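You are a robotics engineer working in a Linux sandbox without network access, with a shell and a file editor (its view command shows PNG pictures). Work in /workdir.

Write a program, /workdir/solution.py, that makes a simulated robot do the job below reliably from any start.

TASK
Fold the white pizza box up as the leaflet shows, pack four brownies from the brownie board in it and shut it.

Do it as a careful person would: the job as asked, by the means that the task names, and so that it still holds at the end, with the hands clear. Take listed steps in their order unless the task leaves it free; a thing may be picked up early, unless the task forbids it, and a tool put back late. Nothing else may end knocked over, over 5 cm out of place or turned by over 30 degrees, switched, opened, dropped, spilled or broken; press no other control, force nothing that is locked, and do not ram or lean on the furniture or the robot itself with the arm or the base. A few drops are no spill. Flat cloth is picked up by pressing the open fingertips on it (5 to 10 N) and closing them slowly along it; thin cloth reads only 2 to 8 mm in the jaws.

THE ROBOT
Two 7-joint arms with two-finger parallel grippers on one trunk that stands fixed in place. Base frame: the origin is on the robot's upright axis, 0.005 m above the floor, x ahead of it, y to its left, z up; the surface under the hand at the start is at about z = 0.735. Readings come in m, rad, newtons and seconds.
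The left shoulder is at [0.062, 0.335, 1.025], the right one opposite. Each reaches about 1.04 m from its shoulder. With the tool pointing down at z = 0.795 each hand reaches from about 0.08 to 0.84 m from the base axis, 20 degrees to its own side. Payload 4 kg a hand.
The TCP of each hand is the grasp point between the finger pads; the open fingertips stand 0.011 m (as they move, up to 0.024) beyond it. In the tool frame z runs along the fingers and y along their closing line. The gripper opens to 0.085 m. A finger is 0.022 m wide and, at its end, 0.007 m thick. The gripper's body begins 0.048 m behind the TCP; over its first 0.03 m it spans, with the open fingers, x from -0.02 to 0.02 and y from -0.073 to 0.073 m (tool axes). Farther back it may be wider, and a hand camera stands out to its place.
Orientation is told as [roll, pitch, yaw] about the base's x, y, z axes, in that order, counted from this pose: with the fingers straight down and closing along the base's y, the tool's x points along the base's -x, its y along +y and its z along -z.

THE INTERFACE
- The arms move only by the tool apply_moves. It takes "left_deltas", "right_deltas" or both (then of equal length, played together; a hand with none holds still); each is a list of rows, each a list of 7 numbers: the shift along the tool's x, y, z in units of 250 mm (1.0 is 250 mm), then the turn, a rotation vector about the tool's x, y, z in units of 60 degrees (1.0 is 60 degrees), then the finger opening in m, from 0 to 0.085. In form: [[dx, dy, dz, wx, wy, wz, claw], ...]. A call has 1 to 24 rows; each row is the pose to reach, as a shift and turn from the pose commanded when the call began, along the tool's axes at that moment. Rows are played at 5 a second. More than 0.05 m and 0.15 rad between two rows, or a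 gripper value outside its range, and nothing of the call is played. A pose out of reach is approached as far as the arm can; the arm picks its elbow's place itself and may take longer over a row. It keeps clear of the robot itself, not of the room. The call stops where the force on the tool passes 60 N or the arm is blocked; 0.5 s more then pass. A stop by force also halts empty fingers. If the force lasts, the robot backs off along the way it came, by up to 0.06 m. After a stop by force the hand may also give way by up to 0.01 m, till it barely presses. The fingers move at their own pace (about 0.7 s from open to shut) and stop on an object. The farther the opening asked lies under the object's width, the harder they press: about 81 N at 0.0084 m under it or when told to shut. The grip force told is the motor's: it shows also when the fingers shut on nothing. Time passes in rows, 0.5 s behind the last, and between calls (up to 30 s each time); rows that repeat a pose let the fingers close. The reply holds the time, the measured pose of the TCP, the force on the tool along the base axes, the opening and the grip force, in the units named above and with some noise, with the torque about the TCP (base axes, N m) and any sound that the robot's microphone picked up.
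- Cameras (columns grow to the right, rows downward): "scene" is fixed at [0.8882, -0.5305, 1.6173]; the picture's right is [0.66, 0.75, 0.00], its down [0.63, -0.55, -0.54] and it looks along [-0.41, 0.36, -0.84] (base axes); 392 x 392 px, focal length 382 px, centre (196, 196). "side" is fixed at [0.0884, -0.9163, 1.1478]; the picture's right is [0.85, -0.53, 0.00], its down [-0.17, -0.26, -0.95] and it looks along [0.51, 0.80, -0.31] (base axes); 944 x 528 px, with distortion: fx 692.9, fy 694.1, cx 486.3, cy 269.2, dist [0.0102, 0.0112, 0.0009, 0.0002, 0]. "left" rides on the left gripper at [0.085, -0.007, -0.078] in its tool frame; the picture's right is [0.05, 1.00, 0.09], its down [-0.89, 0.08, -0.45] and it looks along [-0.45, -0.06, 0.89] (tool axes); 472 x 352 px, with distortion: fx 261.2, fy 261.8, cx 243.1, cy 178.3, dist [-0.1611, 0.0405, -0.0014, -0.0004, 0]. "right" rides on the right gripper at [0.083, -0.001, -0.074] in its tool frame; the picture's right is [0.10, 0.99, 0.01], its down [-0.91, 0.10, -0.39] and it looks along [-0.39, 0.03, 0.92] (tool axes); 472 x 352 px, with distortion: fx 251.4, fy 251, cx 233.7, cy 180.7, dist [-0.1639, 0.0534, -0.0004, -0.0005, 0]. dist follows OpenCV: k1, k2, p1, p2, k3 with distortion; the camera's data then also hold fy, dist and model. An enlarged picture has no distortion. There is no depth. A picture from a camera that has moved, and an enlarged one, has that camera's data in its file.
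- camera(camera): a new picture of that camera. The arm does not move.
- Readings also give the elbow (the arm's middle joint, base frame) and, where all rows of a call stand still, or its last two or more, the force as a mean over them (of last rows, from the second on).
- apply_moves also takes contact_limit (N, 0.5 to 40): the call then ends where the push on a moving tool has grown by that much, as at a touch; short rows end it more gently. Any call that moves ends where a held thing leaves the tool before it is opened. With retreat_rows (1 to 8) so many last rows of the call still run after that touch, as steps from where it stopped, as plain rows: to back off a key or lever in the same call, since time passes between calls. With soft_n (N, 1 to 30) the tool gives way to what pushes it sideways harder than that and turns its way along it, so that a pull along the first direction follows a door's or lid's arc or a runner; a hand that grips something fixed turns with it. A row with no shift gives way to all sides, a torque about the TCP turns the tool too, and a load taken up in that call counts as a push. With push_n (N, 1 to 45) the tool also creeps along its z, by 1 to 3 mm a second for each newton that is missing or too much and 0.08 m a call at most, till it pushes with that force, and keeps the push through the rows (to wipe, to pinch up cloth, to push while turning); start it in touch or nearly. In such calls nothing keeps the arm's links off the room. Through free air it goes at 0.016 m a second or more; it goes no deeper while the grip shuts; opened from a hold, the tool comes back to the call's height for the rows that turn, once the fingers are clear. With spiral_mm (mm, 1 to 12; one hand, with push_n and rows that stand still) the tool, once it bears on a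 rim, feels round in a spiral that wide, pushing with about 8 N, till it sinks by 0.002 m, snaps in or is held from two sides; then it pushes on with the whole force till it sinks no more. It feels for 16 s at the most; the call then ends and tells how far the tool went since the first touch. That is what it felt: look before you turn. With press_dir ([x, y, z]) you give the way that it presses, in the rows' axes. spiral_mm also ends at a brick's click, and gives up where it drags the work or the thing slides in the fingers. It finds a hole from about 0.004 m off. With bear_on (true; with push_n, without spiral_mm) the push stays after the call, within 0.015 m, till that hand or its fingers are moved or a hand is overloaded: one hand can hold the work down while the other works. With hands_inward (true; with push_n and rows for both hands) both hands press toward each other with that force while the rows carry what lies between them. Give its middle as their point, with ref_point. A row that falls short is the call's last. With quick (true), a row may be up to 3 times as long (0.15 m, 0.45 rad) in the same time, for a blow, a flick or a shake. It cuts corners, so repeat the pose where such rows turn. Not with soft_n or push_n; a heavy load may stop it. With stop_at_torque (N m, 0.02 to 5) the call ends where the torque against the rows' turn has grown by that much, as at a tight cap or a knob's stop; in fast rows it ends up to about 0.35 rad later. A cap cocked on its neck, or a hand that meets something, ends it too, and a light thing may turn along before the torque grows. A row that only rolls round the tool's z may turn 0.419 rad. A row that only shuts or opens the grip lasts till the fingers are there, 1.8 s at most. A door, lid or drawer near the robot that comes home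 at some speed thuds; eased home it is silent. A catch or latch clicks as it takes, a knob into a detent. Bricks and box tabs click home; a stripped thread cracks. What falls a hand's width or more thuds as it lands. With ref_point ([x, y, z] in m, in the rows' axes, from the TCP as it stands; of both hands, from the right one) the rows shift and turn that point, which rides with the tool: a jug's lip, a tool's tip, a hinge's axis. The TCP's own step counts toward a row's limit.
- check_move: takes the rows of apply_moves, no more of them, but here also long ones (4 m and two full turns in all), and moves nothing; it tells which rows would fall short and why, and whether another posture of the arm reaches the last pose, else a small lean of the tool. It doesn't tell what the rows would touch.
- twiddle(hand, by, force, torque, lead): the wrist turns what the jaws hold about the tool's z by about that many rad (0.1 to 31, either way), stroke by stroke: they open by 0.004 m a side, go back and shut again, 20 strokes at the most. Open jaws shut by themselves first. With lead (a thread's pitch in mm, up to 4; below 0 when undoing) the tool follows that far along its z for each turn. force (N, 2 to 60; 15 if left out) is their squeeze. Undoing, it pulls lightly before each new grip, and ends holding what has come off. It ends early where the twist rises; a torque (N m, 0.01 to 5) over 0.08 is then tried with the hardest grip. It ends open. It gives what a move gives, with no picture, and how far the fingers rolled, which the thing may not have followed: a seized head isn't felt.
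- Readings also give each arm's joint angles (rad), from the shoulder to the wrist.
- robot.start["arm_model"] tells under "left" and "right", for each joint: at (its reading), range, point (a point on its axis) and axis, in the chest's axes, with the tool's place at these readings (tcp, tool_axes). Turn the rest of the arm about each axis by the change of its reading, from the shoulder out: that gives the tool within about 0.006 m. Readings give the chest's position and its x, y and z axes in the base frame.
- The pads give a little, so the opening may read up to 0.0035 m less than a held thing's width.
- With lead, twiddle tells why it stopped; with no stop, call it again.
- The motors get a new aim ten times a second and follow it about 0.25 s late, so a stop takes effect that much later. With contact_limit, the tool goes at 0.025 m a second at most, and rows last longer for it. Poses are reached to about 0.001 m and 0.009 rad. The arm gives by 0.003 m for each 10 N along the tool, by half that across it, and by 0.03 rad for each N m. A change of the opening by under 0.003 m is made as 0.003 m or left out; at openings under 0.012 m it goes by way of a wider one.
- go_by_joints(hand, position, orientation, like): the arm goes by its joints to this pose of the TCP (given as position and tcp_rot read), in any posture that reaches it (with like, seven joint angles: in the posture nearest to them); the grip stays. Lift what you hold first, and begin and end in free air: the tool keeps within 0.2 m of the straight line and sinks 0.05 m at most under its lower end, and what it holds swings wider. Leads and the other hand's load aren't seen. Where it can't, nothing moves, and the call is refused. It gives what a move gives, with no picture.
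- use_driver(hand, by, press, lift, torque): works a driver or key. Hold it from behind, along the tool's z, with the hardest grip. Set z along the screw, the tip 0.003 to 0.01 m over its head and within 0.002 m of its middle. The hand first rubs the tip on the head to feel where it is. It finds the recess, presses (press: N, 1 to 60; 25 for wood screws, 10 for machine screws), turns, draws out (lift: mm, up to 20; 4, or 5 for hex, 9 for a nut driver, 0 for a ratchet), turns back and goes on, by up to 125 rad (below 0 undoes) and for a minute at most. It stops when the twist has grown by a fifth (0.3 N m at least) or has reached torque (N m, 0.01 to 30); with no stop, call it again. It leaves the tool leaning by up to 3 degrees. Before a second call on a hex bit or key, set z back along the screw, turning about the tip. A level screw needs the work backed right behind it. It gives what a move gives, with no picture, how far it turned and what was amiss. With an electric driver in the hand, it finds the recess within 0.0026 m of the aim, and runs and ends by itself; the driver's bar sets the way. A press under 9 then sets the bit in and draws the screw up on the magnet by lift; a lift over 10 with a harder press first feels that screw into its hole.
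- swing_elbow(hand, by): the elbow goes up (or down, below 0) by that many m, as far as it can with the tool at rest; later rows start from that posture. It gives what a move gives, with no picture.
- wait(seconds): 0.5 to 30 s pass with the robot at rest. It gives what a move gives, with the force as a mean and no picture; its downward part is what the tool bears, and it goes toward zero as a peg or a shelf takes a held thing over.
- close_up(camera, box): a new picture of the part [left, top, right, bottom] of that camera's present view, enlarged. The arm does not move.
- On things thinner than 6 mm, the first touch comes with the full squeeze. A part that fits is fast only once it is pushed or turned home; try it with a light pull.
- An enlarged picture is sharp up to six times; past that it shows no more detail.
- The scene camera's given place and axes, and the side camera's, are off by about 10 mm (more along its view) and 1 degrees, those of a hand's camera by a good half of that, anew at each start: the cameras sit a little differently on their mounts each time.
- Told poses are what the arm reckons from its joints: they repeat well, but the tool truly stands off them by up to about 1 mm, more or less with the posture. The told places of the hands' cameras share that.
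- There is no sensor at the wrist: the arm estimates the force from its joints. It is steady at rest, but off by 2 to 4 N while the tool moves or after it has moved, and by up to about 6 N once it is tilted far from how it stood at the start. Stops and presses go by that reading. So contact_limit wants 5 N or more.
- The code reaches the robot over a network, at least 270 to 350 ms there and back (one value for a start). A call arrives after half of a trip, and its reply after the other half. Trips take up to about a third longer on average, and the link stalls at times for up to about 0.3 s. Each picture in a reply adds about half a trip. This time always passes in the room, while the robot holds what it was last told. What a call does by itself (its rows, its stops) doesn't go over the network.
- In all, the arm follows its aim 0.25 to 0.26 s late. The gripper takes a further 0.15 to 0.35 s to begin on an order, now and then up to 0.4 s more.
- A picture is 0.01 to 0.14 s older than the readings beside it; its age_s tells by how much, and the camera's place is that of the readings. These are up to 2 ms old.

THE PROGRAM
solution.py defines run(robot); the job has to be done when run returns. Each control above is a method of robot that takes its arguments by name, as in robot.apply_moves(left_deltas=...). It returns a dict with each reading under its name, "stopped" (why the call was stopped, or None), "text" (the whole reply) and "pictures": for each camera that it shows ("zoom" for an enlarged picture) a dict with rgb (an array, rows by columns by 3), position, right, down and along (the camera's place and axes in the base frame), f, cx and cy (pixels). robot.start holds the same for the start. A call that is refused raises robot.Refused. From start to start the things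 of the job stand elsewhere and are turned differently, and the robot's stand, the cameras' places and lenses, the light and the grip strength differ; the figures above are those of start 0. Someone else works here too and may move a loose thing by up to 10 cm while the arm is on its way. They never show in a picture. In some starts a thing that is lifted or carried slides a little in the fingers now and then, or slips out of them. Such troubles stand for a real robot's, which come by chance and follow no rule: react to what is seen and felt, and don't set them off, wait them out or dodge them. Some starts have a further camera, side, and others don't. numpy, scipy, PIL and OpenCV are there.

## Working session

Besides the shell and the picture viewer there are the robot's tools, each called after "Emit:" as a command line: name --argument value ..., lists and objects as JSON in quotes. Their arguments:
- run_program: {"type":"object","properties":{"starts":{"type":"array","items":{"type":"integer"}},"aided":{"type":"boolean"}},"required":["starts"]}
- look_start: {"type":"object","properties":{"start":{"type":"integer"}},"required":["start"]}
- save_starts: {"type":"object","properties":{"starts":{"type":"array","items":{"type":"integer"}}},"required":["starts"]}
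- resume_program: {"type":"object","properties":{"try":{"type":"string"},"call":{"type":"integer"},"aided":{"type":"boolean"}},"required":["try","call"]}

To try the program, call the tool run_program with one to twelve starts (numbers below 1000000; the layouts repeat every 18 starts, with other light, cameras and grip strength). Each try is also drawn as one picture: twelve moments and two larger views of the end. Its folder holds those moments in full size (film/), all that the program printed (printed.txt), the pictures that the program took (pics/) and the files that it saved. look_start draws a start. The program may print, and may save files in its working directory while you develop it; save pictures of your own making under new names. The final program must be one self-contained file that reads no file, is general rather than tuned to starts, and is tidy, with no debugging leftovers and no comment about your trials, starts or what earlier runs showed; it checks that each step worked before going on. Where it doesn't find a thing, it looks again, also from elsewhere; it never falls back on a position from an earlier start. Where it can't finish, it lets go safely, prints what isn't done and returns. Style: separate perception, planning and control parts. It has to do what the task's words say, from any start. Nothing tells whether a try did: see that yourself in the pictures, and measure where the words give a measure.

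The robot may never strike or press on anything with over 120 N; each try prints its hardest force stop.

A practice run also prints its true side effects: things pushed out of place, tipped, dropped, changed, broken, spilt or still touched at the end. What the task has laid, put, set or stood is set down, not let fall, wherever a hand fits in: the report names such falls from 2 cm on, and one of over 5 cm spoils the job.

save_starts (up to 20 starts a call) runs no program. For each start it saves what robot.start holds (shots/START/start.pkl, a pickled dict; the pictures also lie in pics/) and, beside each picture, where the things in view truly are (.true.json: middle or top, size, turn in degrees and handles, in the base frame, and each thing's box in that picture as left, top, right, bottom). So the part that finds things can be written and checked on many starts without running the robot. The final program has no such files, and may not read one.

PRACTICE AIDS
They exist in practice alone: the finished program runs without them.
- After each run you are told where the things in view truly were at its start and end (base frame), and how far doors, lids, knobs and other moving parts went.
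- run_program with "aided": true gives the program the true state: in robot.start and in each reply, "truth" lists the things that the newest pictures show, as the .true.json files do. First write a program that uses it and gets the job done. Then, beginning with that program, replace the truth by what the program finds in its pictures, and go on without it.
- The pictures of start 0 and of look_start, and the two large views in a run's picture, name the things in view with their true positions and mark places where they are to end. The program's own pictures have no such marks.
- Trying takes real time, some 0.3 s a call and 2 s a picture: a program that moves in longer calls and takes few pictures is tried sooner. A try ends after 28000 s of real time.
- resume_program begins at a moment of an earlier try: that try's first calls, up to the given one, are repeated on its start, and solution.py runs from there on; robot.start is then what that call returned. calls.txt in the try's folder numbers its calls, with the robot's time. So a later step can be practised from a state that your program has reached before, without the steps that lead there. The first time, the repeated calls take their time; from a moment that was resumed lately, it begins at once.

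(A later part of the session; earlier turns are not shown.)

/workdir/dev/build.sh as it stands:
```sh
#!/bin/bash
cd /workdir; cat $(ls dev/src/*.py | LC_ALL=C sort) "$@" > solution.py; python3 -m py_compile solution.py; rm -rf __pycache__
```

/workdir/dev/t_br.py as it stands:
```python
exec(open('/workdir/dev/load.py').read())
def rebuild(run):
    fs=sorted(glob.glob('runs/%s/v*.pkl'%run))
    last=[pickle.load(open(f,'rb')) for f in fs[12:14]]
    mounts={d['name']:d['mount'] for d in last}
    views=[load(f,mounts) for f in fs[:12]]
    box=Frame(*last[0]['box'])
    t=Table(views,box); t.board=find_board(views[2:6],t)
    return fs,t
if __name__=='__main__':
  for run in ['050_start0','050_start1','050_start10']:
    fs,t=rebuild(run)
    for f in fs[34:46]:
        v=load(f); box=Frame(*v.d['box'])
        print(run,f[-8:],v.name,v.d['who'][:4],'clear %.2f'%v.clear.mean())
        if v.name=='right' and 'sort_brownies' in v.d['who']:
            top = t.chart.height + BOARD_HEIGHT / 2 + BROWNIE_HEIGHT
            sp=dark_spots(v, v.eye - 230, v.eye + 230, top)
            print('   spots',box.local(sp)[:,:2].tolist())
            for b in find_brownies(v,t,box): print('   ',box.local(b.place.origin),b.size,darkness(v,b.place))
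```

```bash
cd /workdir && cat dev/src/2b_folds.py; cat /tmp/sh; cat dev/dbg.py; cat dev/resume.py
```

```text
# The folds. A flap's frame lies on its crease, with x pointing outward along the flat flap.

def pressing_pose(box, x, y, camera, lean, toward):
    """Shut fingers, their lowest corner on the box's floor."""
    corner = 11 * abs(cosd(camera - toward)) + 7 * abs(sind(camera - toward))
    return box.hand(x, y, CARD + corner * sind(lean), camera, 0, lean, toward)


def side_strokes(box, side, camera):
    """A pad lifts the side wall by its edge, then folds it far over, so that it springs back upright."""
    flap = box.sub(side * SIDE_X, 0, yaw=outward(side))
    bite, radius = SIDE - 10.5, 0.7 * SIDE

    def pad(x, z):
        return flap.hand(x, 0, z + 0.7, camera - outward(side), 60, 6, 0, pad=0)

    over = [pad(SIDE, 2), pad(0.75 * SIDE, 0.41 * SIDE), pad(0.5 * SIDE, 0.58 * SIDE)]
    over += [pad(radius * cosd(a) + 1.5 * sind(a), 1.5 + radius * sind(a) - 1.5 * cosd(a))
             for a in np.linspace(90, 155, 5)]
    return [Stroke([pad(SIDE + 8, 70), pad(SIDE + 8, 8)]),
            Stroke([pad(SIDE + 8, -3), pad(bite, -3), pad(bite, -3)], 5),
            Stroke([pad(bite * cosd(a), (bite + 2) * sind(a)) for a in np.linspace(6, 55, 9)], 6),
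            Stroke([pad(SIDE + 6, 23), pad(SIDE + 6, 3)], 12),
            Stroke(over, 9, dwell=6),
            Stroke(over[-2:2:-1] + [pad(0.5 * SIDE, radius + 5), pad(0.5 * SIDE, 80)], 15)]


def ear_strokes(box, side, end):
    """Shut fingers fold an ear far in, from where it springs back square, or to lean on the front wall."""
    slope, far = 77, 170 if end > 0 else 140

    def behind(angle, up=16):
        thick = 1.5 + 11 * abs(sind(angle)) + 7 * abs(cosd(angle))
        along, inward = 36 * cosd(angle) + thick * sind(angle), 36 * sind(angle) - thick * cosd(angle)
        return box.hand(side * (SIDE_X + up * cosd(slope) - inward * sind(slope)), end * (EAR_Y + along),
                        1.5 + up * sind(slope) + inward * cosd(slope) / 2, 90, 0, 12, outward(side))

    return [Stroke([behind(-20, 70), behind(-20)]),
            Stroke([behind(a) for a in np.linspace(0, 90, 7)], 10),
            Stroke([behind(a) for a in np.linspace(90, far, 7)] + [behind(far)] * 3, 10),
            Stroke([behind(a) for a in np.linspace(far, 90, 4)] + [behind(90, 80)], 15)]


def upright_strokes(box, side):
    """Pushes a side wall back upright after its ears were folded."""
    flap = box.sub(side * SIDE_X, 0, yaw=outward(side))

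    def tips(x, z):
        return flap.hand(x, 0, z, 90 - outward(side))

    return [Stroke([tips(30, 85), tips(30, 30)]), Stroke([tips(7, 30), tips(7, 30), tips(25, 30)], 8),
            Stroke([tips(30, 90)])]


def behind_edge(wall, bend, overlap):
    """Where an upright finger ends that touches the inner wall from behind."""
    (edge_x, edge_z), (x, z) = (on_inner_wall(wall, bend, INNER_WALL - short) for short in (0, overlap))
    return (x, z) if x > edge_x else (edge_x, edge_z - overlap)


def front_lift_strokes(box):
    """A pad lifts the front's free edge and breaks its creases, that of the inner wall the more."""
    flap, length = front_frame(box), WALL + INNER_WALL

    def pad(x, z, lean=7):
        return flap.hand(x, 0, z + 0.7, -90, 50, lean, 0, pad=0)

    def on_edge(wall, bend, bite, lean):
        x, z = behind_edge(wall, bend, 3.5)
        return pad(x - bite, z, lean)

    way = [(3, 4, 10, 7), (6, 11, 10, 7), (9, 22, 9, 7), (13, 36, 7, 2), (19, 52, 5, -4), (28, 70, 3, -10),
           (34, 82, 3, -12)]
    return [Stroke([pad(length + 8, 90), pad(length + 8, 8)]),
            Stroke([pad(length + 8, -3), pad(length - 10, -3), pad(length - 10, -3)], 5),
            Stroke([pad(length - 11, 15), pad(length - 10, 5), pad(length + 3, 4), pad(length + 3, -1),
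                    pad(length - 10, -1)], 4),
            Stroke([on_edge(*stage) for stage in way], 8),
            Stroke([pad(35, 75, -5), pad(80, 75, 0), pad(80, 110, 0)], 20)]


def front_roll_strokes(box, start=(12, 36)):
    """Stands the front up from these angles; then one pad backs it and the other rolls its inner wall over the ears."""
    def inner_pad(x, z, opening=0, lean=0):
        return front_frame(box).hand(x, 0, z, -90, opening, lean, 0, pad=180)

    def shut_behind(wall, bend, gap=-2, overlap=7.5):
        x, z = behind_edge(wall, bend, overlap)
        return inner_pad(x + 7 + gap, z)

    def astride(inner, outer):
        span = np.subtract(outer, inner)
        return inner_pad(*inner, np.linalg.norm(span), -heading(span))

    ready = shut_behind(*start, 16, 12)
    way = [(start[0] + share * (79 - start[0]), bend) for share, bend in ((0.25, 58), (0.45, 74), (0.7, 83), (1, 89))]
    strokes = [Stroke([ready.shifted(55 * UP)] * 4 + [ready], 20),
               Stroke([shut_behind(*start, -4, 12)] + [shut_behind(*angles) for angles in way], 7),
               Stroke([inner_pad(-25, 53, opening) for opening in [*range(4, 49, 4), 48]]),
               Stroke([astride((-25, 52), (21, 38))], 7),
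               Stroke([astride((-25, 52), (11, 38))] * 3 + [astride((-34, 51), (2, 37))], 4),
               Stroke([astride((-34, 42), (3, 35))], 4)]
    # An open fingertip curls if it is dragged, so it keeps to one spot of the card till that is steep.
    for angle, radius in ((15, 27.5), (30, 28), (45, 29), (56, 30), (63, 33), (63, 37)):
        x, z = -6.5 - radius * cosd(angle) - 1.5 * sind(angle), 42 - radius * sind(angle)
        strokes.append(Stroke([astride((x, z), (4, min(z, 33)))] * 2, 5))
    # Leaning outward lifts the tabs over the floor.
    return strokes + [Stroke([inner_pad(2 - opening, 8, opening, lean)] * 3, 5)
                      for opening, lean in ((25, 0), (22, 1), (18, 3), (14, 5), (10, 7), (6, 0))]


def front_pinch_strokes(box):
    """Takes the standing front between the fingers again."""
    def astride(z, opening):
        return front_frame(box).hand(-3, 0, z, -90, opening)

    return [Stroke([astride(80, 50), astride(8, 50)], 15), Stroke([astride(8, 6)] * 3)]


def front_rock_strokes(box, height):
    """Pulls a little and rocks the squeezing fingers, which walks tabs on that stick on the floor."""
    return [Stroke([front_frame(box).hand(-3, 0, height + 4, -90, 4, lean, 0)] * 2, 5) for lean in (0, 6, 12, 0)]


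def front_slot_strokes(box, height):
    """Leaning in, the squeezing pads shear the tabs into their slots; the inner one draws them on as it lets go."""
    flap = front_frame(box)

    def inner_pad(x, z, opening=18, lean=12):
        return flap.hand(x, 0, z, -90, opening, lean, 180, pad=180)

    return [Stroke([flap.hand(lean / 5 - 3, 0, height - lean / 4, -90, 4, lean, 180) for lean in (4, 8, 12, 12)]),
            Stroke([inner_pad(-1, height - 3)] * 3 + [inner_pad(-1, height - 9)] * 3 + [inner_pad(-11, height - 6)], 2),
            Stroke([inner_pad(-16, 12, 26, 0)] * 3 + [inner_pad(-16, 76, 26, 0)])]


def front_click_strokes(box):
    """Shut fingers press ever harder on the top of the front."""
    def tips(z):
        return front_frame(box).hand(-7, 0, z, -90)

    return [Stroke([tips(70)] * 4 + [tips(52)]), *(Stroke([tips(z)], 4) for z in range(44, 20, -4))]


def lid_lift_strokes(box, lid=Lid(0, 0, 0, {})):
    """A pad lifts the lid by its edge from how it lies till it stands, and the fingers take hold of it."""
    flap, length = box.sub(0, END_Y, yaw=90), LID + FLAP
    bite = length - 7 - np.clip(0.8 * (lid.flap - 10), 0, 38)

    def pad(x, z, lean=7):
        return flap.hand(x, 0, z + 0.8, -90, 44, lean, 0, pad=0)

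    def on_lid(wall, slope, along=bite):
        wall = max(wall, lid.wall)
        return WALL * cosd(wall) + along * cosd(slope), WALL * sind(wall) + along * sind(slope) - 1

    x, z = on_lid(0, lid.slope)
    beyond, below = on_lid(0, lid.slope, length)[0] + 8 + lid.slope / 4, max(z - 9, -3)
    way = [(2, 5), (4, 12), (5, 22), (4, 35), (2, 50), (2, 62), (3, 75), (6, 90, bite - 3)]
    standing = lid_frame(box, max(8, lid.wall), 90)
    return [Stroke([pad(beyond, below + 93), pad(beyond, below + 11)]),
            Stroke([pad(beyond, below), pad(x, below), pad(x, below)], 5),
            *(Stroke([pad(*on_lid(*stage))], 10 + stage[1] / 10) for stage in way if stage[1] > lid.slope),
            Stroke([pad(*on_lid(8, 90, 132), 4), pad(*on_lid(8, 89, 125), 0)], 20),
            Stroke([standing.hand(0, 1.5 - gap / 2, 125, 0, gap) for gap in (30, 20, 10)]
                   + [standing.hand(0, 0, 125, 0, 1)] * 4)]


def back_wall_strokes(box):
    """Pulls the held lid forward till the back wall stands, and lets both spring back."""
    def holding(wall, slope, opening=1, up=125):
        return lid_frame(box, wall, slope).hand(0, 0, up, 0, opening)

    return [Stroke([holding(25, 90), holding(45, 90), holding(60, 93)], 10),
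            Stroke([holding(75, 97), holding(92, 100)], 10),
            Stroke([holding(70, 88), holding(50, 80)] + [holding(50, 80, 40)] * 4, 20),
            Stroke([holding(45, 70, 40), holding(45, 70, 40, 200)], 20)]


LID_AT_REST = (38.5, 72)


def wing_pinch(box, side, angle, opening, up=105):
    wing = lid_frame(box, *LID_AT_REST).sub(side * WING_X, 0, yaw=-side * angle)
    return wing.hand(side * 28, 0, up, 0, opening, 15, outward(side))


def wing_grasp_strokes(box, side):
    return [Stroke([box.hand(side * 112, 160, 215, 0, 50)] + [wing_pinch(box, side, 0, 50, up) for up in (138, 105)]),
            Stroke([wing_pinch(box, side, 0, 1)] * 2)]


def wing_turn_strokes(box, side):
    """Turns the held wing in as far as the fingers fit, and lets it go."""
    def turning(start, end, count):
        return [wing_pinch(box, side, angle, 1) for angle in np.linspace(start, end, count)]

    return [Stroke(turning(0, 60, 9)), Stroke(turning(60, 125, 9)),
            Stroke(turning(125, 60, 5) + [wing_pinch(box, side, 60, 25)] * 2 + [wing_pinch(box, side, 60, 25, 200)])]


def across_wing(box, side, out, front, up=116, back=1.5, opening=None, lean=25, away=0):
    """One pad behind the lid near a wing's crease, the other by `out` and `front` from it, on the wing."""
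    span = np.array([out / cosd(lean), front])
    width = np.linalg.norm(span)
    axes = turn("y", side * lean) @ turn("z", side * np.degrees(np.arctan2(*span)))
    pivot = lid_frame(box, LID_AT_REST[0] + 8, 90).sub(side * (WING_X - 20 + away), back, up, axes=axes)
    return pivot.hand(side * 11, -width / 2, 0, 0, width if opening is None else opening)


def wing_flatten_strokes(box, side):
    """Squeezes a wing flat against the lid, from where it springs back square."""
    def across(*place, **more):
        return across_wing(box, side, *place, **more)

    def folding(start, end, count):
        return [across(20 + 26 * cosd(a) + 1.5 * sind(a), 1.5 + 26 * sind(a) - 1.5 * cosd(a))
                for a in np.linspace(start, end, count)]

    return [Stroke([across(50, 35, up, 58, lean=0, away=55) for up in (170, 116)]
                   + [across(50, 35, 116, 58), across(50, 35), across(46, 24), across(46, 24)]),
            Stroke(folding(55, 100, 7)), Stroke(folding(100, 140, 6)),
            Stroke([across(0, 14), across(0, 8), across(0, 7, opening=3)])]


def wing_release_strokes(box, side):
    return [Stroke([across_wing(box, side, 0, 7, opening=50), across_wing(box, side, 15, 60, back=45),
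                    across_wing(box, side, 15, 60, 190, 60, lean=0, away=10)])]


def flap_pinch(box, share, angle, opening, up=12):
    """On the lid's flap, with the lid laid back by a share of the way that keeps the hand upright."""
    wall, slope = np.array(LID_AT_REST) * (1 - share) + np.array([28, 50]) * share
    return lid_frame(box, wall, slope).sub(-40, 0, LID, axes=turn("x", angle)).hand(0, 0, up, 0, opening)


def flap_grasp_strokes(box):
    return [Stroke([flap_pinch(box, 0, 0, 50, 60), flap_pinch(box, 0, 0, 50)]), Stroke([flap_pinch(box, 0, 0, 1)] * 2)]


def flap_turn_strokes(box):
    """Creases the flap only so far that its spring later holds the lid shut."""
    return [Stroke([flap_pinch(box, t, 100 * t, 1) for t in np.linspace(0, 1, 11)]),
            Stroke([flap_pinch(box, t, 50 + 50 * t, 1) for t in np.linspace(1, 0, 6)]),
            Stroke([flap_pinch(box, 0, 50, 30)] * 2 + [flap_pinch(box, 0, 50, 30, 60)])]


BERTHS = [(-35, 37), (35, 37), (-35, -23), (35, -23)]
GRIP_HEIGHT, LIFT = 4.0, 10.0


def brownie_pose(place, height, opening):
    """The fingers astride a brownie's place, closing along its x."""
    return place.hand(0, 2, GRIP_HEIGHT + height, 90, opening, 8, -90)


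def carrying_way(start, box, berth, obstacles):
    """To above the berth, just high enough over the table and the obstacles, given as blocks with their heights."""
    def lifted(pose):
        tops = [block.place.origin[2] + height - max(beyond_block(block, pose.tips) - 50, 0) for block, height in obstacles]
        return pose.shifted(UP * (max(box.origin[2], *tops) + LIFT + GRIP_HEIGHT - pose.tips[2]))

    goal = brownie_pose(box.sub(*berth), LIFT, start.opening)
    return [lifted(pose) for pose in [start] + divided(start, free_way("right", start, goal), 15)]


def laying_strokes(box, berth, opening):
    place = box.sub(*berth, CARD)
    return [Stroke([brownie_pose(place, height, opening) for height in (RIM, 12)], 20),
            Stroke([brownie_pose(place, 0.5, opening)], 5)]


def shutting_turns(box):
    """Strokes of both hands in turn: the left backs the back wall and leads the lid, the right tucks its flap in."""
    ajar = 156

    def front(y, z, lean):
        return box.hand(0, y - 7 * cosd(lean), z - 7 * sind(lean), 0, 0, lean, -90)

    def back(y, z, lean):
        return box.hand(0, y + 7 * cosd(lean), z - 7 * sind(lean), 0, 0, lean, 90)

    def astride_hinge(slope, away=0):
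        return box.hand(0, 79 + away, 35 + away / 2, 0, 80, 8 + 0.945 * (180 - slope), 90, pad=90)

    def on_lid(slope):
        return front(END_Y + 13 + 125 * cosd(slope), WALL + 9.5 + 125 * sind(slope), 30)

    def on_flap_edge(bend, lean, gap=1):
        y = END_Y + LID * cosd(ajar) + FLAP * cosd(ajar + bend)
        z = 1.5 + WALL + LID * sind(ajar) + FLAP * sind(ajar + bend)
        return front(y - gap + 10 * sind(lean), z - 10 * cosd(lean), lean)

    return [("left", Stroke([back(250, 220, 0), back(230, 30, 3)])),
            ("right", Stroke([front(-100, 90, 45), front(-100, 32, 45), front(-79, 32, 45)])),
            # The wall comes up before the lid comes over, or the wings would catch on the ears.
            ("left", Stroke([back(171, 24, 14), back(132, 24, 21), back(101, 28, 27), back(79, 35, 30)], 10)),
            ("right", Stroke([front(-125, 40, 45), front(-125, 195, 30), front(31, 195, 30)])),
            ("right", Stroke([on_lid(slope) for slope in (118, 130, 143, ajar)], 10)),
            ("left", Stroke([back(125, 60, 20), back(125, 60, 20).opened(80), astride_hinge(ajar, 30)], 15)),
            ("left", Stroke([astride_hinge(ajar)], 8)),
            ("right", Stroke([front(-25, 130, 30), front(-105, 130, 20), on_flap_edge(56, 5, 18)], 15)),
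            ("right", Stroke([on_flap_edge(*stage) for stage in ((56, 5), (70, 8), (85, 14), (97, 20), (106, 25))], 5)),
            ("left", Stroke([astride_hinge(160)], 3)),
            ("right", Stroke([front(-61, 56, 30)], 3)),
            ("left", Stroke([astride_hinge(174)], 3)),
            ("right", Stroke([front(-75, 58, 30), front(-75, 85, 30), front(-42, 85, 30)], 15)),
            ("right", Stroke([front(-42, 45, 30)], 5)),
            ("left", Stroke([astride_hinge(174, 25)], 15)),
            ("right", Stroke([front(-42, 110, 30), front(-100, 130, 45)]))]
A.look('right'); _print('c',NCALL[0],'v',len(SHOTS))
turns = shutting_turns(j.box)
j.approach(**{hand: stroke.poses[0] for hand, stroke in turns[:2]})
def show(k,h):
    d=true_angles(j,None); ang(A.reply)
    _print(k,h[0],*[d.get(x,'?') for x in ('BW','L','LF','LLW','LBE')],'w%.0f'%A.pose('left').opening,'F'+ints((A.force(h)@j.box.axes)[1:]),'e%.0f'%j.box.local(TRUE['box'].origin)[1],end=' | ')
for k,(hand, stroke) in enumerate(turns):
    A.play(hand, [stroke])
    if k>1: show(k,hand)
j.locate(); _print(lidstate(j),j.is_shut()); A.wait(30); _print(lidstate(j))


import pickle,sys,traceback
np.set_printoptions(suppress=True,precision=1,linewidth=200)
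def things(r):
    t=r.get('truth') or []
    return t['things'] if isinstance(t,dict) else t
SEEN={}; SHOTS=[]; JOB=[None]; TRUE={}; NCALL=[0]
def log(*a):
    with open('log.txt','a') as f: print(*a,file=f)
def ang(r):
    o=[]
    for t in things(r):
        k=''.join(w[0] for w in t['name'][16:].split()).upper()
        if 'now' in t and abs(t['now']-SEEN.get(k,0))>=2.5: o.append(k+'=%d'%t['now']); SEEN[k]=t['now']
        if t['name']=='white pizza box': TRUE['box']=Frame(np.array(t['centre'])*1000-[0,0,1.5],t['yaw']); TRUE['tilt']=t['tilt']
    return ' '.join(sorted(o))
def err():
    j=JOB[0]
    if j.box is None or 'box' not in TRUE: return ''
    return 'e(%.1f %.1f %.1f %.1f)'%(*j.box.local(TRUE['box'].origin),wrap(TRUE['box'].yaw-j.box.yaw))+(' tilt%d'%TRUE['tilt'] if TRUE['tilt']>1 else '')
def _look(self,camera):
    r=self.robot.camera(camera=camera); picture=r['pictures'][camera]
    hands={h:self.pose(h) for h in HANDS}
    f=sys._getframe(1); names=[]
    while f and len(names)<8: names.append(f.f_code.co_name); f=f.f_back
    pickle.dump(dict(name=camera,picture=picture,hands={h:tuple(p) for h,p in hands.items()},truth=things(r),mount=self.mounts[camera].copy(),time=self.reply['time'],who=names,marks=list(JOB[0].marks),box=getattr(JOB[0],'box',None) and (JOB[0].box.origin,JOB[0].box.yaw)),open('v%03d.pkl'%len(SHOTS),'wb'))
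    SHOTS.append(1); self.reply=dict(self.reply,truth=r.get('truth'))
    return View(camera,picture,self.mounts[camera],hands)
Arms.look=_look
class Counted:
    def __init__(s,r): s.r=r; s.start=r.start; s.Refused=r.Refused
    def __getattr__(s,n):
        def call(**k):
            NCALL[0]+=1; r=getattr(s.r,n)(**k)
            notes=[l[:170] for l in r['text'].split('\n') if any(w in l for w in('stopped in','out of reach','leant'))]
            if notes or r.get('heard'): log('  ! c%d'%NCALL[0],*notes,r.get('heard') or '')
            return r
        return call
def traced(cls,name,extra=lambda s,*a,**k:''):
    f=getattr(cls,name)
    def g(s,*a,**k):
        try: return f(s,*a,**k)
        finally:
            A=JOB[0].arms; x=ang(A.reply)
            try: log('c%d t%d v%d %s'%(NCALL[0],A.reply['time'],len(SHOTS),name),extra(s,*a,**k),err(),x)
            except Exception as e: log('c%d'%NCALL[0],name,'?',e)
    setattr(cls,name,g)
def ints(v): return ','.join('%d'%round(x) for x in v)
place=lambda s,*a,**k:ints([*s.box.origin,s.box.yaw])
BR=[]
def brownies():
    b=[t for t in things(JOB[0].arms.reply) if t['name']=='brownie']
    return b
def berr(k):
    b=brownies()
    if not b: return '?'
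    t=min(b,key=lambda t:np.linalg.norm(np.array(t['centre'])*1000-k.place.origin))
    return '(%s y%d s%.1f/%d t%d)'%(ints(k.place.local(np.array(t['centre'])*1000)),wrap(t['yaw']-k.place.yaw,90),k.size,t['size'][0]*1000,t.get('tilt',0))
traced(Job,'survey',place); traced(Job,'slide_to_station',place)
traced(Job,'locate',lambda s,*a,**k:'%.2f'%s.agreement)
traced(Job,'begin',lambda s,w:ints(s.arms.force(OTHER[w.hand]))+' gl%.2f'%s.glance)
for n in ('fold_ears_of','see_front','front_stands','is_shut'): traced(Job,n,lambda s,*a:np.round(s.note,2).tolist())
traced(Job,'close_in',lambda s,*a:berr(s.note[0])+berr(s.note[1]))
traced(Job,'see_lid',lambda s,*a:ints([*s.note[:3],*s.note[3].values()]))
traced(Job,'take',lambda s,p,z:'sq%.1f '%(z-s.arms.pose('right').opening)+berr(Block(p,z)))
traced(Job,'lift',lambda s,p,z:'%.1f g%.1f'%(s.note,s.arms.reply['right_grip_force'])+berr(Block(p,s.arms.pose('right').opening)))
_gf=Arms.grip_force
def gf(s,h,n): s.gf=_gf(s,h,n); return s.gf
Arms.grip_force=gf
traced(Arms,'grip_force',lambda s,h,n:'%.1f'%s.gf+berr(Block(Frame(s.pose(h).tips-4*UP,heading(s.pose(h).axes[:,0])-90),s.pose(h).opening)))
traced(Arms,'play',lambda s,h,*a:'%s w%.1f g%d'%(h[0],s.pose(h).opening,s.reply[h+'_grip_force'])+(' z%d '%JOB[0].box.local(s.pose(h).tips)[2]+tab(JOB[0]) if sys._getframe(2).f_code.co_name in('seat_tabs','roll_front','pinch_front') else ''))
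_print=print
def print(*a,**k):
    _print(*a,**k)
    if 'file' not in k: log('PRINT c%d'%NCALL[0],*a)
def front(j,hand='right'):
    A=j.arms; d={}
    for t in things(A.reply):
        k=''.join(w[0] for w in t['name'][16:].split()).upper()
        if 'now' in t: d[k]=t['now']
    ang(A.reply); f=front_frame(j.box); p=A.pose(hand)
    e=[f.local(p.tips+s*p.axes[:,1]*p.opening/2) for s in BOTH]; e.sort(key=lambda v:v[0])
    return 'c%d in(%.0f %.0f) out(%.0f %.0f) F(%s) g%d FW%s WT%s IW%s E%s %s'%(NCALL[0],e[0][0],e[0][2],e[1][0],e[1][2],ints((A.force(hand)@f.axes)[::2]),A.reply[hand+'_grip_force'],*[round(d.get(k,-99)) for k in ('FW','WT','IW','RFE')],err())
def each(j,strokes):
    for s in strokes:
        j.arms.move(s.step,right=s.poses); _print(front(j))
def true_angles(j,look='scene'):
    d={}
    for t in things(j.arms.robot.r.camera(camera=look) if look else j.arms.reply):
        k=''.join(w[0] for w in t['name'][16:].split()).upper()
        if 'now' in t: d[k]=round(t['now'])
    return d
def lidstate(j,keys=('BW','L','LF','LLW','RLW'),look=None):
    d=true_angles(j,look); A=j.arms; ang(A.reply)
    return ' '.join('%s%s'%(k,d.get(k,'?')) for k in keys)+' w%.1f F(%s) '%(A.pose('left').opening,ints(A.force('left')@j.box.axes))+err()
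def tab(j):
    A=j.arms; d={}
    for t in things(A.reply):
        k=''.join(w[0] for w in t['name'][16:].split()).upper()
        if 'now' in t: d[k]=t['now']
    a=np.cumsum([d.get(k,-99) for k in ('FW','WT','IW')]); L=np.array([43,6.5,43.9])
    f=front_frame(j.box)
    return '%.1f/%.1f/%.1f tab(%.2f %.2f) w%.1f F(%s) %s'%(*[d.get(k,-99) for k in ('FW','WT','IW')],L@cosd(a),1.5+L@sind(a),A.pose('right').opening,ints((A.force('right')@f.axes)[::2]),A.reply.get('heard') or '')
def rows(j,poses,step=3):
    for p in poses:
        j.arms.move(step,right=[p]*2); _print(tab(j))
# usage: resume.py RUN:VIEW:CALL[,RUN:VIEW:CALL] 'statements' [more pairs]   (box = fit of views VIEW-2, VIEW-1)
import sys,base64,zlib,subprocess
__name__='x'
exec(open('/workdir/dev/t_br.py').read())
L=lambda a:np.asarray(a).tolist()
states=[];codes=[]
for specs,code in zip(sys.argv[1::2],sys.argv[2::2]):
  for spec in specs.split(','):
    run,k,call=spec.split(':'); run=run.replace('_','_start'); k=int(k)
    cache='/tmp/st_%s_%d.pkl'%(run,k)
    if os.path.exists(cache): st=pickle.load(open(cache,'rb'))
    else:
        fs,t=rebuild(run)
        vs=[load(f) for f in fs[k-2:k]]
        d=pickle.load(open(fs[k],'rb')) if k<len(fs) else None
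        keys=vs[0].d.get('marks')
        allm={**FLAT_PARTS,**TRAY_PARTS}
        box=Frame(*d['box']) if d and not any('slide' in w for w in d['who']) else fit_shape(vs,edges(*[allm[x] for x in keys]),Frame(*vs[0].d['box']),(12,6,3))[0]
        st=dict(mounts={v.name:L(v.mount) for v in vs},box=(L(box.origin),float(box.yaw)),keys=keys,h=float(t.chart.height),edges=[(L(e.origin),float(e.yaw)) for e in t.edges],
            board=(L(t.board.place.origin),float(t.board.place.yaw),float(t.board.size)),stand=base64.b64encode(zlib.compress(np.packbits(t.to_stand==0).tobytes())).decode())
        pickle.dump(st,open(cache,'wb'))
    st['time']=[float(l.split()[1]) for l in open('runs/%s/calls.txt'%run) if l.split()[0]==call][0]; st['code']=len(codes); st['name']=spec
    states.append(st)
  codes.append('def code%d(j,A):\n'%len(codes)+'\n'.join('    '+l for l in code.split('\n'))+'\n')
open('/tmp/resume_part.py','w').write('''
import base64,zlib
STS=%r
def restored(robot,ST):
    j=JOB[0]=Job(Counted(robot))
    for n,m in ST['mounts'].items(): j.arms.mounts[n][:]=m
    j.box=Frame(*ST['box']); allm={**FLAT_PARTS,**TRAY_PARTS}; j.marks={k:allm[k] for k in ST['keys']}
    if 'lid' not in j.marks: j.headroom['left']=225
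    t=j.table=Table.__new__(Table); t.chart=Chart((100, -700), (1100, 800),ST['h'],5.0); t.edges=[Frame(*e) for e in ST['edges']]
    t.board=Block(Frame(*ST['board'][:2]),ST['board'][2]); sh=t.chart.points.shape[:2]
    m=np.unpackbits(np.frombuffer(zlib.decompress(base64.b64decode(ST['stand'])),np.uint8))[:sh[0]*sh[1]].reshape(sh)
    t.to_stand=5*ndimage.distance_transform_edt(m==0)
    return j
%s
def run(robot):
    ST=min(STS,key=lambda s:abs(s['time']-robot.start['time']))
    j=restored(robot,ST); log(ST['name'])
    try: globals()['code%%d'%%ST['code']](j,j.arms)
    except Exception as e:
        print('FAILED',e); log(traceback.format_exc()[-600:])
    log('END',' '.join('%%s=%%d'%%kv for kv in sorted(SEEN.items())))
'''%(states,''.join(codes)))
subprocess.run(['dev/build.sh','dev/dbg.py','/tmp/resume_part.py'])
print([(s['name'],s['time']) for s in states])
```

```bash
cd /workdir && cat dev/lg.py; tail -45 runs/103_start17/log.txt | cut -c1-150
```

```text
import sys,re
# lg.py run_start from to [pattern]
L=open('/workdir/runs/%s/log.txt'%sys.argv[1].replace('_','_start')).read().split('\n')
a,b=int(sys.argv[2]),int(sys.argv[3]); pat=sys.argv[4] if len(sys.argv)>4 else ''
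c=0;o=[];last=None
for l in L:
    m=re.search(r'\bc(\d+)',l); c=int(m.group(1)) if m else c
    if a<=c<=b and re.search(pat,l):
        l=re.sub(r' t\d+ v',' v',l,count=1); m=re.search(r'e\((\S+) (\S+) \S+ (\S+)\)',l)
        if m:
            e='e(%d %d %d)'%tuple(round(float(x)) for x in m.groups()); l=l.replace(m.group(0),e if e!=last else ''); last=e
        l=l.replace('the held thing left the tool; the commanded pose is now the measured one','left').replace(', approached as far as the arm can','').replace(' (1 is at the shoulder)','').replace('Trying again: ','').replace(', ',',')
        o.append(re.sub(' +',' ',l.strip())[:170])
print(' | '.join(o))
c431 t906 v104 locate 0.98 e(0.2 0.3 0.3 -0.2) 
c431 t906 v104 slide_to_station 459,199,738,-31 e(0.2 0.3 0.3 -0.2) 
c433 t909 v105 slide_to_station 459,199,738,-31 e(0.2 0.3 0.3 -0.2) 
c435 t916 v105 play l w0.0 g18 e(0.2 0.3 0.3 -0.2) 
c436 t917 v105 play r w0.0 g17 e(0.2 0.3 0.3 -0.2) 
c437 t921 v105 play l w0.0 g17 e(-0.4 -4.7 0.3 -0.2) BW=75 L=49
c438 t925 v105 play r w0.0 g17 e(0.1 -28.9 0.3 -0.2) BW=45
c439 t929 v105 play r w0.0 g18 e(0.1 -28.9 0.3 -0.2) 
c440 t932 v105 play l w80.4 g0 e(0.4 -45.0 0.3 -0.2) BW=52 L=57 LF=56
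c441 t934 v105 play l w80.0 g0 e(-0.1 -110.5 0.3 -0.2) BW=34 L=54 LF=49
c442 t938 v105 play r w0.0 g17 e(-0.1 -110.5 0.3 -0.2) L=51
c443 t941 v105 play r w0.0 g17 e(-0.1 -110.5 0.3 -0.2) BW=37
c444 t942 v105 play l w80.0 g0 e(-0.1 -110.5 0.3 -0.2) BW=40
c445 t943 v105 play r w0.0 g17 e(-0.1 -110.5 0.3 -0.2) 
c446 t945 v105 play l w80.0 g0 e(0.4 -111.4 0.3 -0.2) BW=46 L=54
c447 t947 v105 play r w0.0 g18 e(0.0 -118.6 0.3 0.8) L=50 LF=38
c448 t949 v105 play r w0.0 g17 e(0.0 -118.6 0.3 0.8) 
c449 t951 v105 play l w80.0 g0 e(0.0 -118.6 0.3 0.8) BW=36 L=45
c450 t953 v105 play r w0.0 g17 e(0.0 -118.6 0.3 0.8) 
c457 t964 v109 locate 0.92 e(-0.3 0.6 0.3 0.5) 
c457 t964 v109 is_shut [0.0] e(-0.3 0.6 0.3 0.5) 
PRINT c457 Trying again: the lid isn't shut.
c462 t969 v111 locate 0.89 e(-0.4 0.3 0.3 0.5) 
c471 t987 v113 locate 0.97 e(0.2 0.4 0.3 -0.0) 
c471 t987 v113 slide_to_station 461,201,738,-30 e(0.2 0.4 0.3 -0.0) 
c473 t995 v113 play l w0.0 g18 e(0.2 0.4 0.3 -0.0) 
c474 t996 v113 play r w0.0 g14 e(0.2 0.4 0.3 -0.0) 
c475 t1001 v113 play l w0.0 g18 e(0.4 -4.0 0.3 -0.0) BW=79 L=48
c476 t1005 v113 play r w0.0 g14 e(0.0 -27.3 0.3 -0.0) BW=46
c477 t1009 v113 play r w0.0 g13 e(0.0 -27.3 0.3 -0.0) 
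c478 t1013 v113 play l w80.4 g0 e(0.5 -50.2 0.3 -0.0) BW=52 L=55 LF=46
c479 t1015 v113 play l w80.8 g0 e(0.1 -111.6 0.3 -0.0) BW=35
c480 t1018 v113 play r w0.0 g13 e(0.1 -111.6 0.3 -0.0) L=51
c481 t1021 v113 play r w0.0 g14 e(0.1 -111.6 0.3 -0.0) 
c482 t1022 v113 play l w80.4 g0 e(0.1 -111.6 0.3 -0.0) BW=39
c483 t1024 v113 play r w0.0 g14 e(0.1 -111.6 0.3 -0.0) 
c484 t1026 v113 play l w80.4 g0 e(0.1 -111.6 0.3 -0.0) BW=46 L=53
c485 t1028 v113 play r w0.0 g14 e(1.0 -119.1 0.3 -0.0) L=49 LF=38
c486 t1030 v113 play r w0.0 g14 e(1.0 -119.1 0.3 -0.0) 
c487 t1032 v113 play l w80.8 g0 e(1.0 -119.1 0.3 -0.0) BW=38 L=45
c488 t1034 v113 play r w0.0 g14 e(1.0 -119.1 0.3 -0.0) 
c495 t1044 v117 locate 0.96 e(0.2 0.1 0.3 -0.3) 
c495 t1044 v117 is_shut [0.0] e(0.2 0.1 0.3 -0.3) 
PRINT c495 Stopped: the lid isn't shut. Not done: shutting the box.
END BW=38 FW=89 IW=91 L=45 LBE=92 LF=38 LFE=89 LLW=88 LS=89 RBE=93 RFE=89 RLW=90 RS=89 WT=87
```

```bash
cd /workdir && cat dev/src/3_control.py; cat dev/src/0_geometry.py
```

```text
# -------------------------------------------------------------------------- control

ELBOW_UP = [0, 0.5, 0, 1.6, 0, 1, 0]


class Arms:
    """Moves the hands through poses in the base frame, and takes pictures."""

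    def __init__(self, robot):
        self.robot, self.reply = robot, robot.start
        self.commanded = {hand: self.pose(hand) for hand in HANDS}
        self.wanted = dict(self.commanded)
        self.mounts = {name: np.zeros(6) for name in ("scene",) + HANDS}
        self.heard = ""

    def pose(self, hand):
        axes = Rotation.from_euler("xyz", self.reply[hand + "_tcp_rot"]).as_matrix() @ TOOL_DOWN
        opening = float(np.clip(self.reply[hand + "_width"] * 1000, 0, 85))
        return Pose(np.array(self.reply[hand + "_position"]) * 1000, axes, opening)

    def force(self, hand):
        return np.array(self.reply[hand + "_ft_force"])

    def grip_force(self, hand, readings):
        """The mean of several readings, since a light grip is hardly above their noise."""
        forces = [self.reply[hand + "_grip_force"]]
        while len(forces) < readings:
            self.wait(0.5)
            forces.append(self.reply[hand + "_grip_force"])
        return np.mean(forces)

    def look(self, camera):
        picture = self.robot.camera(camera=camera)["pictures"][camera]
        return View(camera, picture, self.mounts[camera], {hand: self.pose(hand) for hand in HANDS})

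    def wait(self, seconds):
        self.reply = self.robot.wait(seconds=seconds)

    def rows(self, hand, poses):
        start = self.commanded[hand]
        return [[*((pose.tcp - start.tcp) @ start.axes / 250),
                 *(Rotation.from_matrix(start.axes.T @ pose.axes).as_rotvec() / np.radians(60)),
                 float(pose.opening) / 1000] for pose in poses]

    def move(self, step=40, touch=None, **ways):
        """Leads the hands through their poses, `step` at most in a row.

        With `touch`, ends at a push of that many newtons and tells whether there was one.
        """
        paths = {hand: divided(self.commanded[hand], way, step) for hand, way in ways.items()}
        options = {"contact_limit": touch} if touch else {}
        for _ in range(max(map(len, paths.values())) + 8):
            for hand in HANDS:
                if hand not in paths and self.wanted[hand] is not self.commanded[hand]:
                    paths[hand] = [self.wanted[hand]]
            paths = {hand: divided(self.commanded[hand], path, 45) for hand, path in paths.items()}
            count = max(map(len, paths.values()))
            paths = {hand: path + path[-1:] * (count - len(path)) for hand, path in paths.items()}
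            played = self.send({hand: path[:24] for hand, path in paths.items()}, options)
            if self.reply["stopped"] and "left the tool" not in self.reply["text"]:
                self.wanted.update({hand: self.commanded[hand] for hand in (ways if touch else HANDS)})
                if touch:
                    return True
                raise Failure("an arm was stopped: %s" % self.reply["stopped"])
            if played >= count:
                return False
            paths = {hand: path[played:] for hand, path in paths.items()}
        raise Failure("an arm keeps stopping")

    def send(self, paths, options):
        """Plays one call, keeps track of the commanded poses and tells how many rows are behind."""
        self.reply = self.robot.apply_moves(
            **{hand + "_deltas": self.rows(hand, path) for hand, path in paths.items()}, **options)
        self.heard += self.reply.get("heard") or ""
        stop = re.search(r"stopped in row (\d+)", self.reply["text"])
        shortfalls = re.findall(r"(left|right) hand out of reach.*?row (\d+)", self.reply["text"])
        played = min([len(path) for path in paths.values()] + [int(row) for _, row in shortfalls])
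        for hand, path in paths.items():
            self.commanded[hand] = self.wanted[hand] = path[played - 1]
        if stop or self.reply["stopped"]:
            self.commanded = {hand: self.pose(hand).opened(self.wanted[hand].opening) for hand in HANDS}
            return (int(stop.group(1)) if stop else played) - 1
        for hand, _ in shortfalls:
            aim = self.wanted[hand]
            self.commanded[hand] = self.wanted[hand] = self.pose(hand).opened(aim.opening)
            if len(divided(self.commanded[hand], [aim], 15, 0.2)) > 1:
                raise Failure("the %s hand can't reach its place" % hand)
        return played + bool(shortfalls)

    def play(self, hand, strokes):
        for stroke in strokes:
            self.move(stroke.step, **{hand: stroke.poses})
            if stroke.dwell:
                self.wait(stroke.dwell)

    def travel(self, **goals):
        """Through free air, the wrists turning the way round that their joints allow."""
        self.move(**{hand: free_way(hand, self.commanded[hand], goal) for hand, goal in goals.items()})

    def rise(self, hand, level):
        """Eases any push, then goes straight up till the fingertips are at this level."""
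        pose = self.commanded[hand]._replace(tcp=self.pose(hand).tcp)
        if pose.tips[2] < level - 3:
            self.move(25, **{hand: [pose, pose, pose.shifted(UP * (level - pose.tips[2]))]})

    def press(self, hand, pose, force):
        """Pushes straight down on what lies under the fingertips in this pose."""
        self.move(**{hand: [pose.shifted(6 * UP)]})
        unloaded = self.force(hand)
        missing = 0.6 * force * UP
        for _ in range(4):
            pose = pose.shifted(-arm_give(hand, pose) @ missing)
            self.move(5, **{hand: [pose]})
            missing = force * UP - (self.force(hand) - unloaded)
            if np.linalg.norm(missing) < 3.5:
                break
        if missing[2] > 0.6 * force:
            raise Failure("the %s hand finds nothing to press on" % hand)

    def unwind(self, hand, goal):
        """Goes to a pose in free air with the elbow up and the wrist in the middle of its range."""
        try:
            self.reply = self.robot.go_by_joints(
                hand=hand, position=list(goal.tcp / 1000), like=ELBOW_UP,
                orientation=list(Rotation.from_matrix(goal.axes @ TOOL_DOWN).as_euler("xyz")))
        except self.robot.Refused:
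            self.travel(**{hand: goal})
            return
        reached = self.pose(hand) if self.reply["stopped"] else goal
        self.commanded[hand] = self.wanted[hand] = reached.opened(self.wanted[hand].opening)

"""Fold the pizza box as the leaflet shows, pack four brownies in it and shut it.

Lengths are in mm and angles in degrees. The box's frame lies on the table under the
middle of its floor, with y toward the lid, x toward the right side wall and z up.
"""
import contextlib
import copy
import itertools
import re
from collections import namedtuple
from functools import partial

import cv2
import numpy as np
from scipy import ndimage
from scipy.optimize import least_squares
from scipy.spatial.distance import cdist
from scipy.spatial.transform import Rotation

# ------------------------------------------------------------------------- geometry

HANDS = ("left", "right")
OTHER = {"left": "right", "right": "left"}
BOTH = (-1, 1)
TOOL_DOWN = np.diag([-1.0, 1.0, -1.0])
UP = np.array([0.0, 0.0, 1.0])


def cosd(angle):
    return np.cos(np.radians(angle))


def sind(angle):
    return np.sin(np.radians(angle))


def wrap(angle, period=360):
    return (angle + period / 2) % period - period / 2


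def heading(vector):
    return np.degrees(np.arctan2(vector[..., 1], vector[..., 0]))


def turn(axis, angle):
    """Matrix of a turn about the axis "x", "y" or "z"."""
    i, j = {"x": (1, 2), "y": (2, 0), "z": (0, 1)}[axis]
    matrix = np.eye(3)
    matrix[i, i] = matrix[j, j] = cosd(angle)
    matrix[j, i] = sind(angle)
    matrix[i, j] = -matrix[j, i]
    return matrix


def tip_reach(opening):
    """How far the fingertips stand beyond the TCP at this opening."""
    return np.sqrt(57.15 ** 2 - (opening / 2 - 4.9) ** 2) - 32.5


class Pose(namedtuple("Pose", "tcp axes opening")):
    """Place, axes and finger opening of a hand."""

    @property
    def tips(self):
        return self.tcp + self.axes[:, 2] * tip_reach(self.opening)

    def shifted(self, by):
        return self._replace(tcp=self.tcp + by)

    def opened(self, opening):
        return self._replace(opening=opening)

    def spheres(self, body=True):
        """Middles and radii of spheres that cover the fingers, and the rest of the hand."""
        half, tip = self.opening / 2, tip_reach(self.opening)
        finger = [(half + 5, tip - 8, 14), (half + 8, tip - 28, 16), (half + 20, tip - 52, 24), (48, -66, 27)]
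        local = [(0, side * y, z, r) for y, z, r in finger for side in (-1, 1)]
        if body:
            local += [(0, 0, -z, 52) for z in range(95, 330, 45)] + [(85, 0, -78, 32), (55, 0, -140, 48)]
        local = np.array(local, float)
        return self.tcp + local[:, :3] @ self.axes.T, local[:, 3]


class Frame:
    """An origin and axes in the base frame."""

    def __init__(self, origin=(0, 0, 0), yaw=0.0, axes=None):
        self.origin = np.array(origin, float)
        self.axes = turn("z", yaw) if axes is None else axes

    @property
    def yaw(self):
        return heading(self.axes[:, 0])

    def at(self, points):
        return self.origin + np.asarray(points, float) @ self.axes.T

    def local(self, points):
        return (np.asarray(points, float) - self.origin) @ self.axes

    def sub(self, x, y, z=0.0, yaw=0.0, axes=None):
        return Frame(self.at((x, y, z)), axes=self.axes @ (turn("z", yaw) if axes is None else axes))

    def hand(self, x, y, z, camera, opening=0.0, lean=0.0, toward=0.0, pad=None):
        """Pose with the fingertips at x, y, z and the hand's camera on the heading `camera`.

        The wrist leans by `lean` to the heading `toward`. With `pad`, the point is the
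        pad's edge of the finger on that heading instead of the middle between the fingers.
        """
        axes = self.axes @ turn("z", toward) @ turn("y", lean) @ turn("z", camera - toward + 180) @ TOOL_DOWN
        offset = np.array([0.0, 0.0, tip_reach(opening)])
        if pad is not None:
            offset[1] = np.sign(axes[:, 1] @ self.axes @ (cosd(pad), sind(pad), 0)) * opening / 2
        return Pose(self.at((x, y, z)) - axes @ offset, axes, opening)


def apart(one, other, radius=150):
    """How far two places of one thing differ, with their turn counted at this radius."""
    shift = np.linalg.norm((one.origin - other.origin)[:2])
    return shift + radius * np.radians(abs(wrap(one.yaw - other.yaw)))


class Failure(Exception):
    """A step could not be done."""


# The blank: creases and panels.
CARD = 3.0
SIDE_X, END_Y, EAR_Y, WING_X = 86.5, 76.5, 73.2, 81.7
SIDE, WALL, INNER_WALL, LID, FLAP = 43.5, 43.0, 47.5, 141.8, 35.7
RIM = 45.0

# Cut edges of the blank's right half, from the front to the back.
FRONT_CUT = [(0, -167.8), (29, -167.8), (31, -170.7), (63, -170.7), (65, -167.8), (81, -167.8), (84, -130)]
SIDE_CUT = [(90, -129.4), (118, -129.4), (128, -109), (128, -75), (130, -74),
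            (130, 74), (128, 75), (128, 104), (118, 124.2), (95, 124.2)]
LID_CUT = [(95, 131), (100.5, 135.6), (117.2, 163.6), (117.2, 243), (83, 256.8), (83, 263),
           (77.5, 263), (65.7, 298.2), (0, 298.2)]

# Cut edges of the lid's flaps, out from their creases and along them.
WING_OUTLINE = np.array([(18.8, 16.1), (35.5, 44.1), (35.5, 123.5), (1.3, 137.3)])
FLAP_OUTLINE = np.array([(1.7, -77.5), (36.9, -65.7), (36.9, 0), (36.9, 65.7), (1.7, 77.5)])


def outward(side):
    return 90 - 90 * side


def front_frame(box):
    """On the front wall's crease, with x pointing outward."""
    return box.sub(0, -END_Y, yaw=-90)


def on_inner_wall(wall, bend, along, back=1.5):
    """A point on the inner wall's back, with the front wall at one angle and the inner wall bent by another."""
    angle = wall + bend
    return (WALL * cosd(wall) + along * cosd(angle) + back * sind(angle),
            1.5 + WALL * sind(wall) + along * sind(angle) - back * cosd(angle))


def lid_frame(box, wall, slope):
    """On the lid's crease, with z up the lid and y out of its back; both angles count from lying flat."""
    return box.sub(0, END_Y + WALL * cosd(wall), 1.5 + WALL * sind(wall), axes=turn("x", slope - 90))


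def mirrored_outline(corners):
    half = np.array([(x, y, 0) for x, y in corners], float)
    half = np.vstack([np.linspace(a, b, int(np.linalg.norm(b - a) // 20) + 2)[1:] for a, b in zip(half, half[1:])])
    return np.vstack([half, half[::-1] * (-1, 1, 1)])


BLANK_OUTLINE = mirrored_outline(FRONT_CUT + SIDE_CUT + LID_CUT)
TRAY_OUTLINE = mirrored_outline([(0, -79), (90, -79), (90, 120)] + LID_CUT)


# The other things, with the range of their sides.
BROWNIE_HEIGHT, BROWNIE_SIZES = 26.0, (41, 54)
BOARD_HEIGHT, BOARD_SIZES = 12.0, (176, 226)
STAND_HEIGHT = 280.0
PAD_GIVE = 0.5
```

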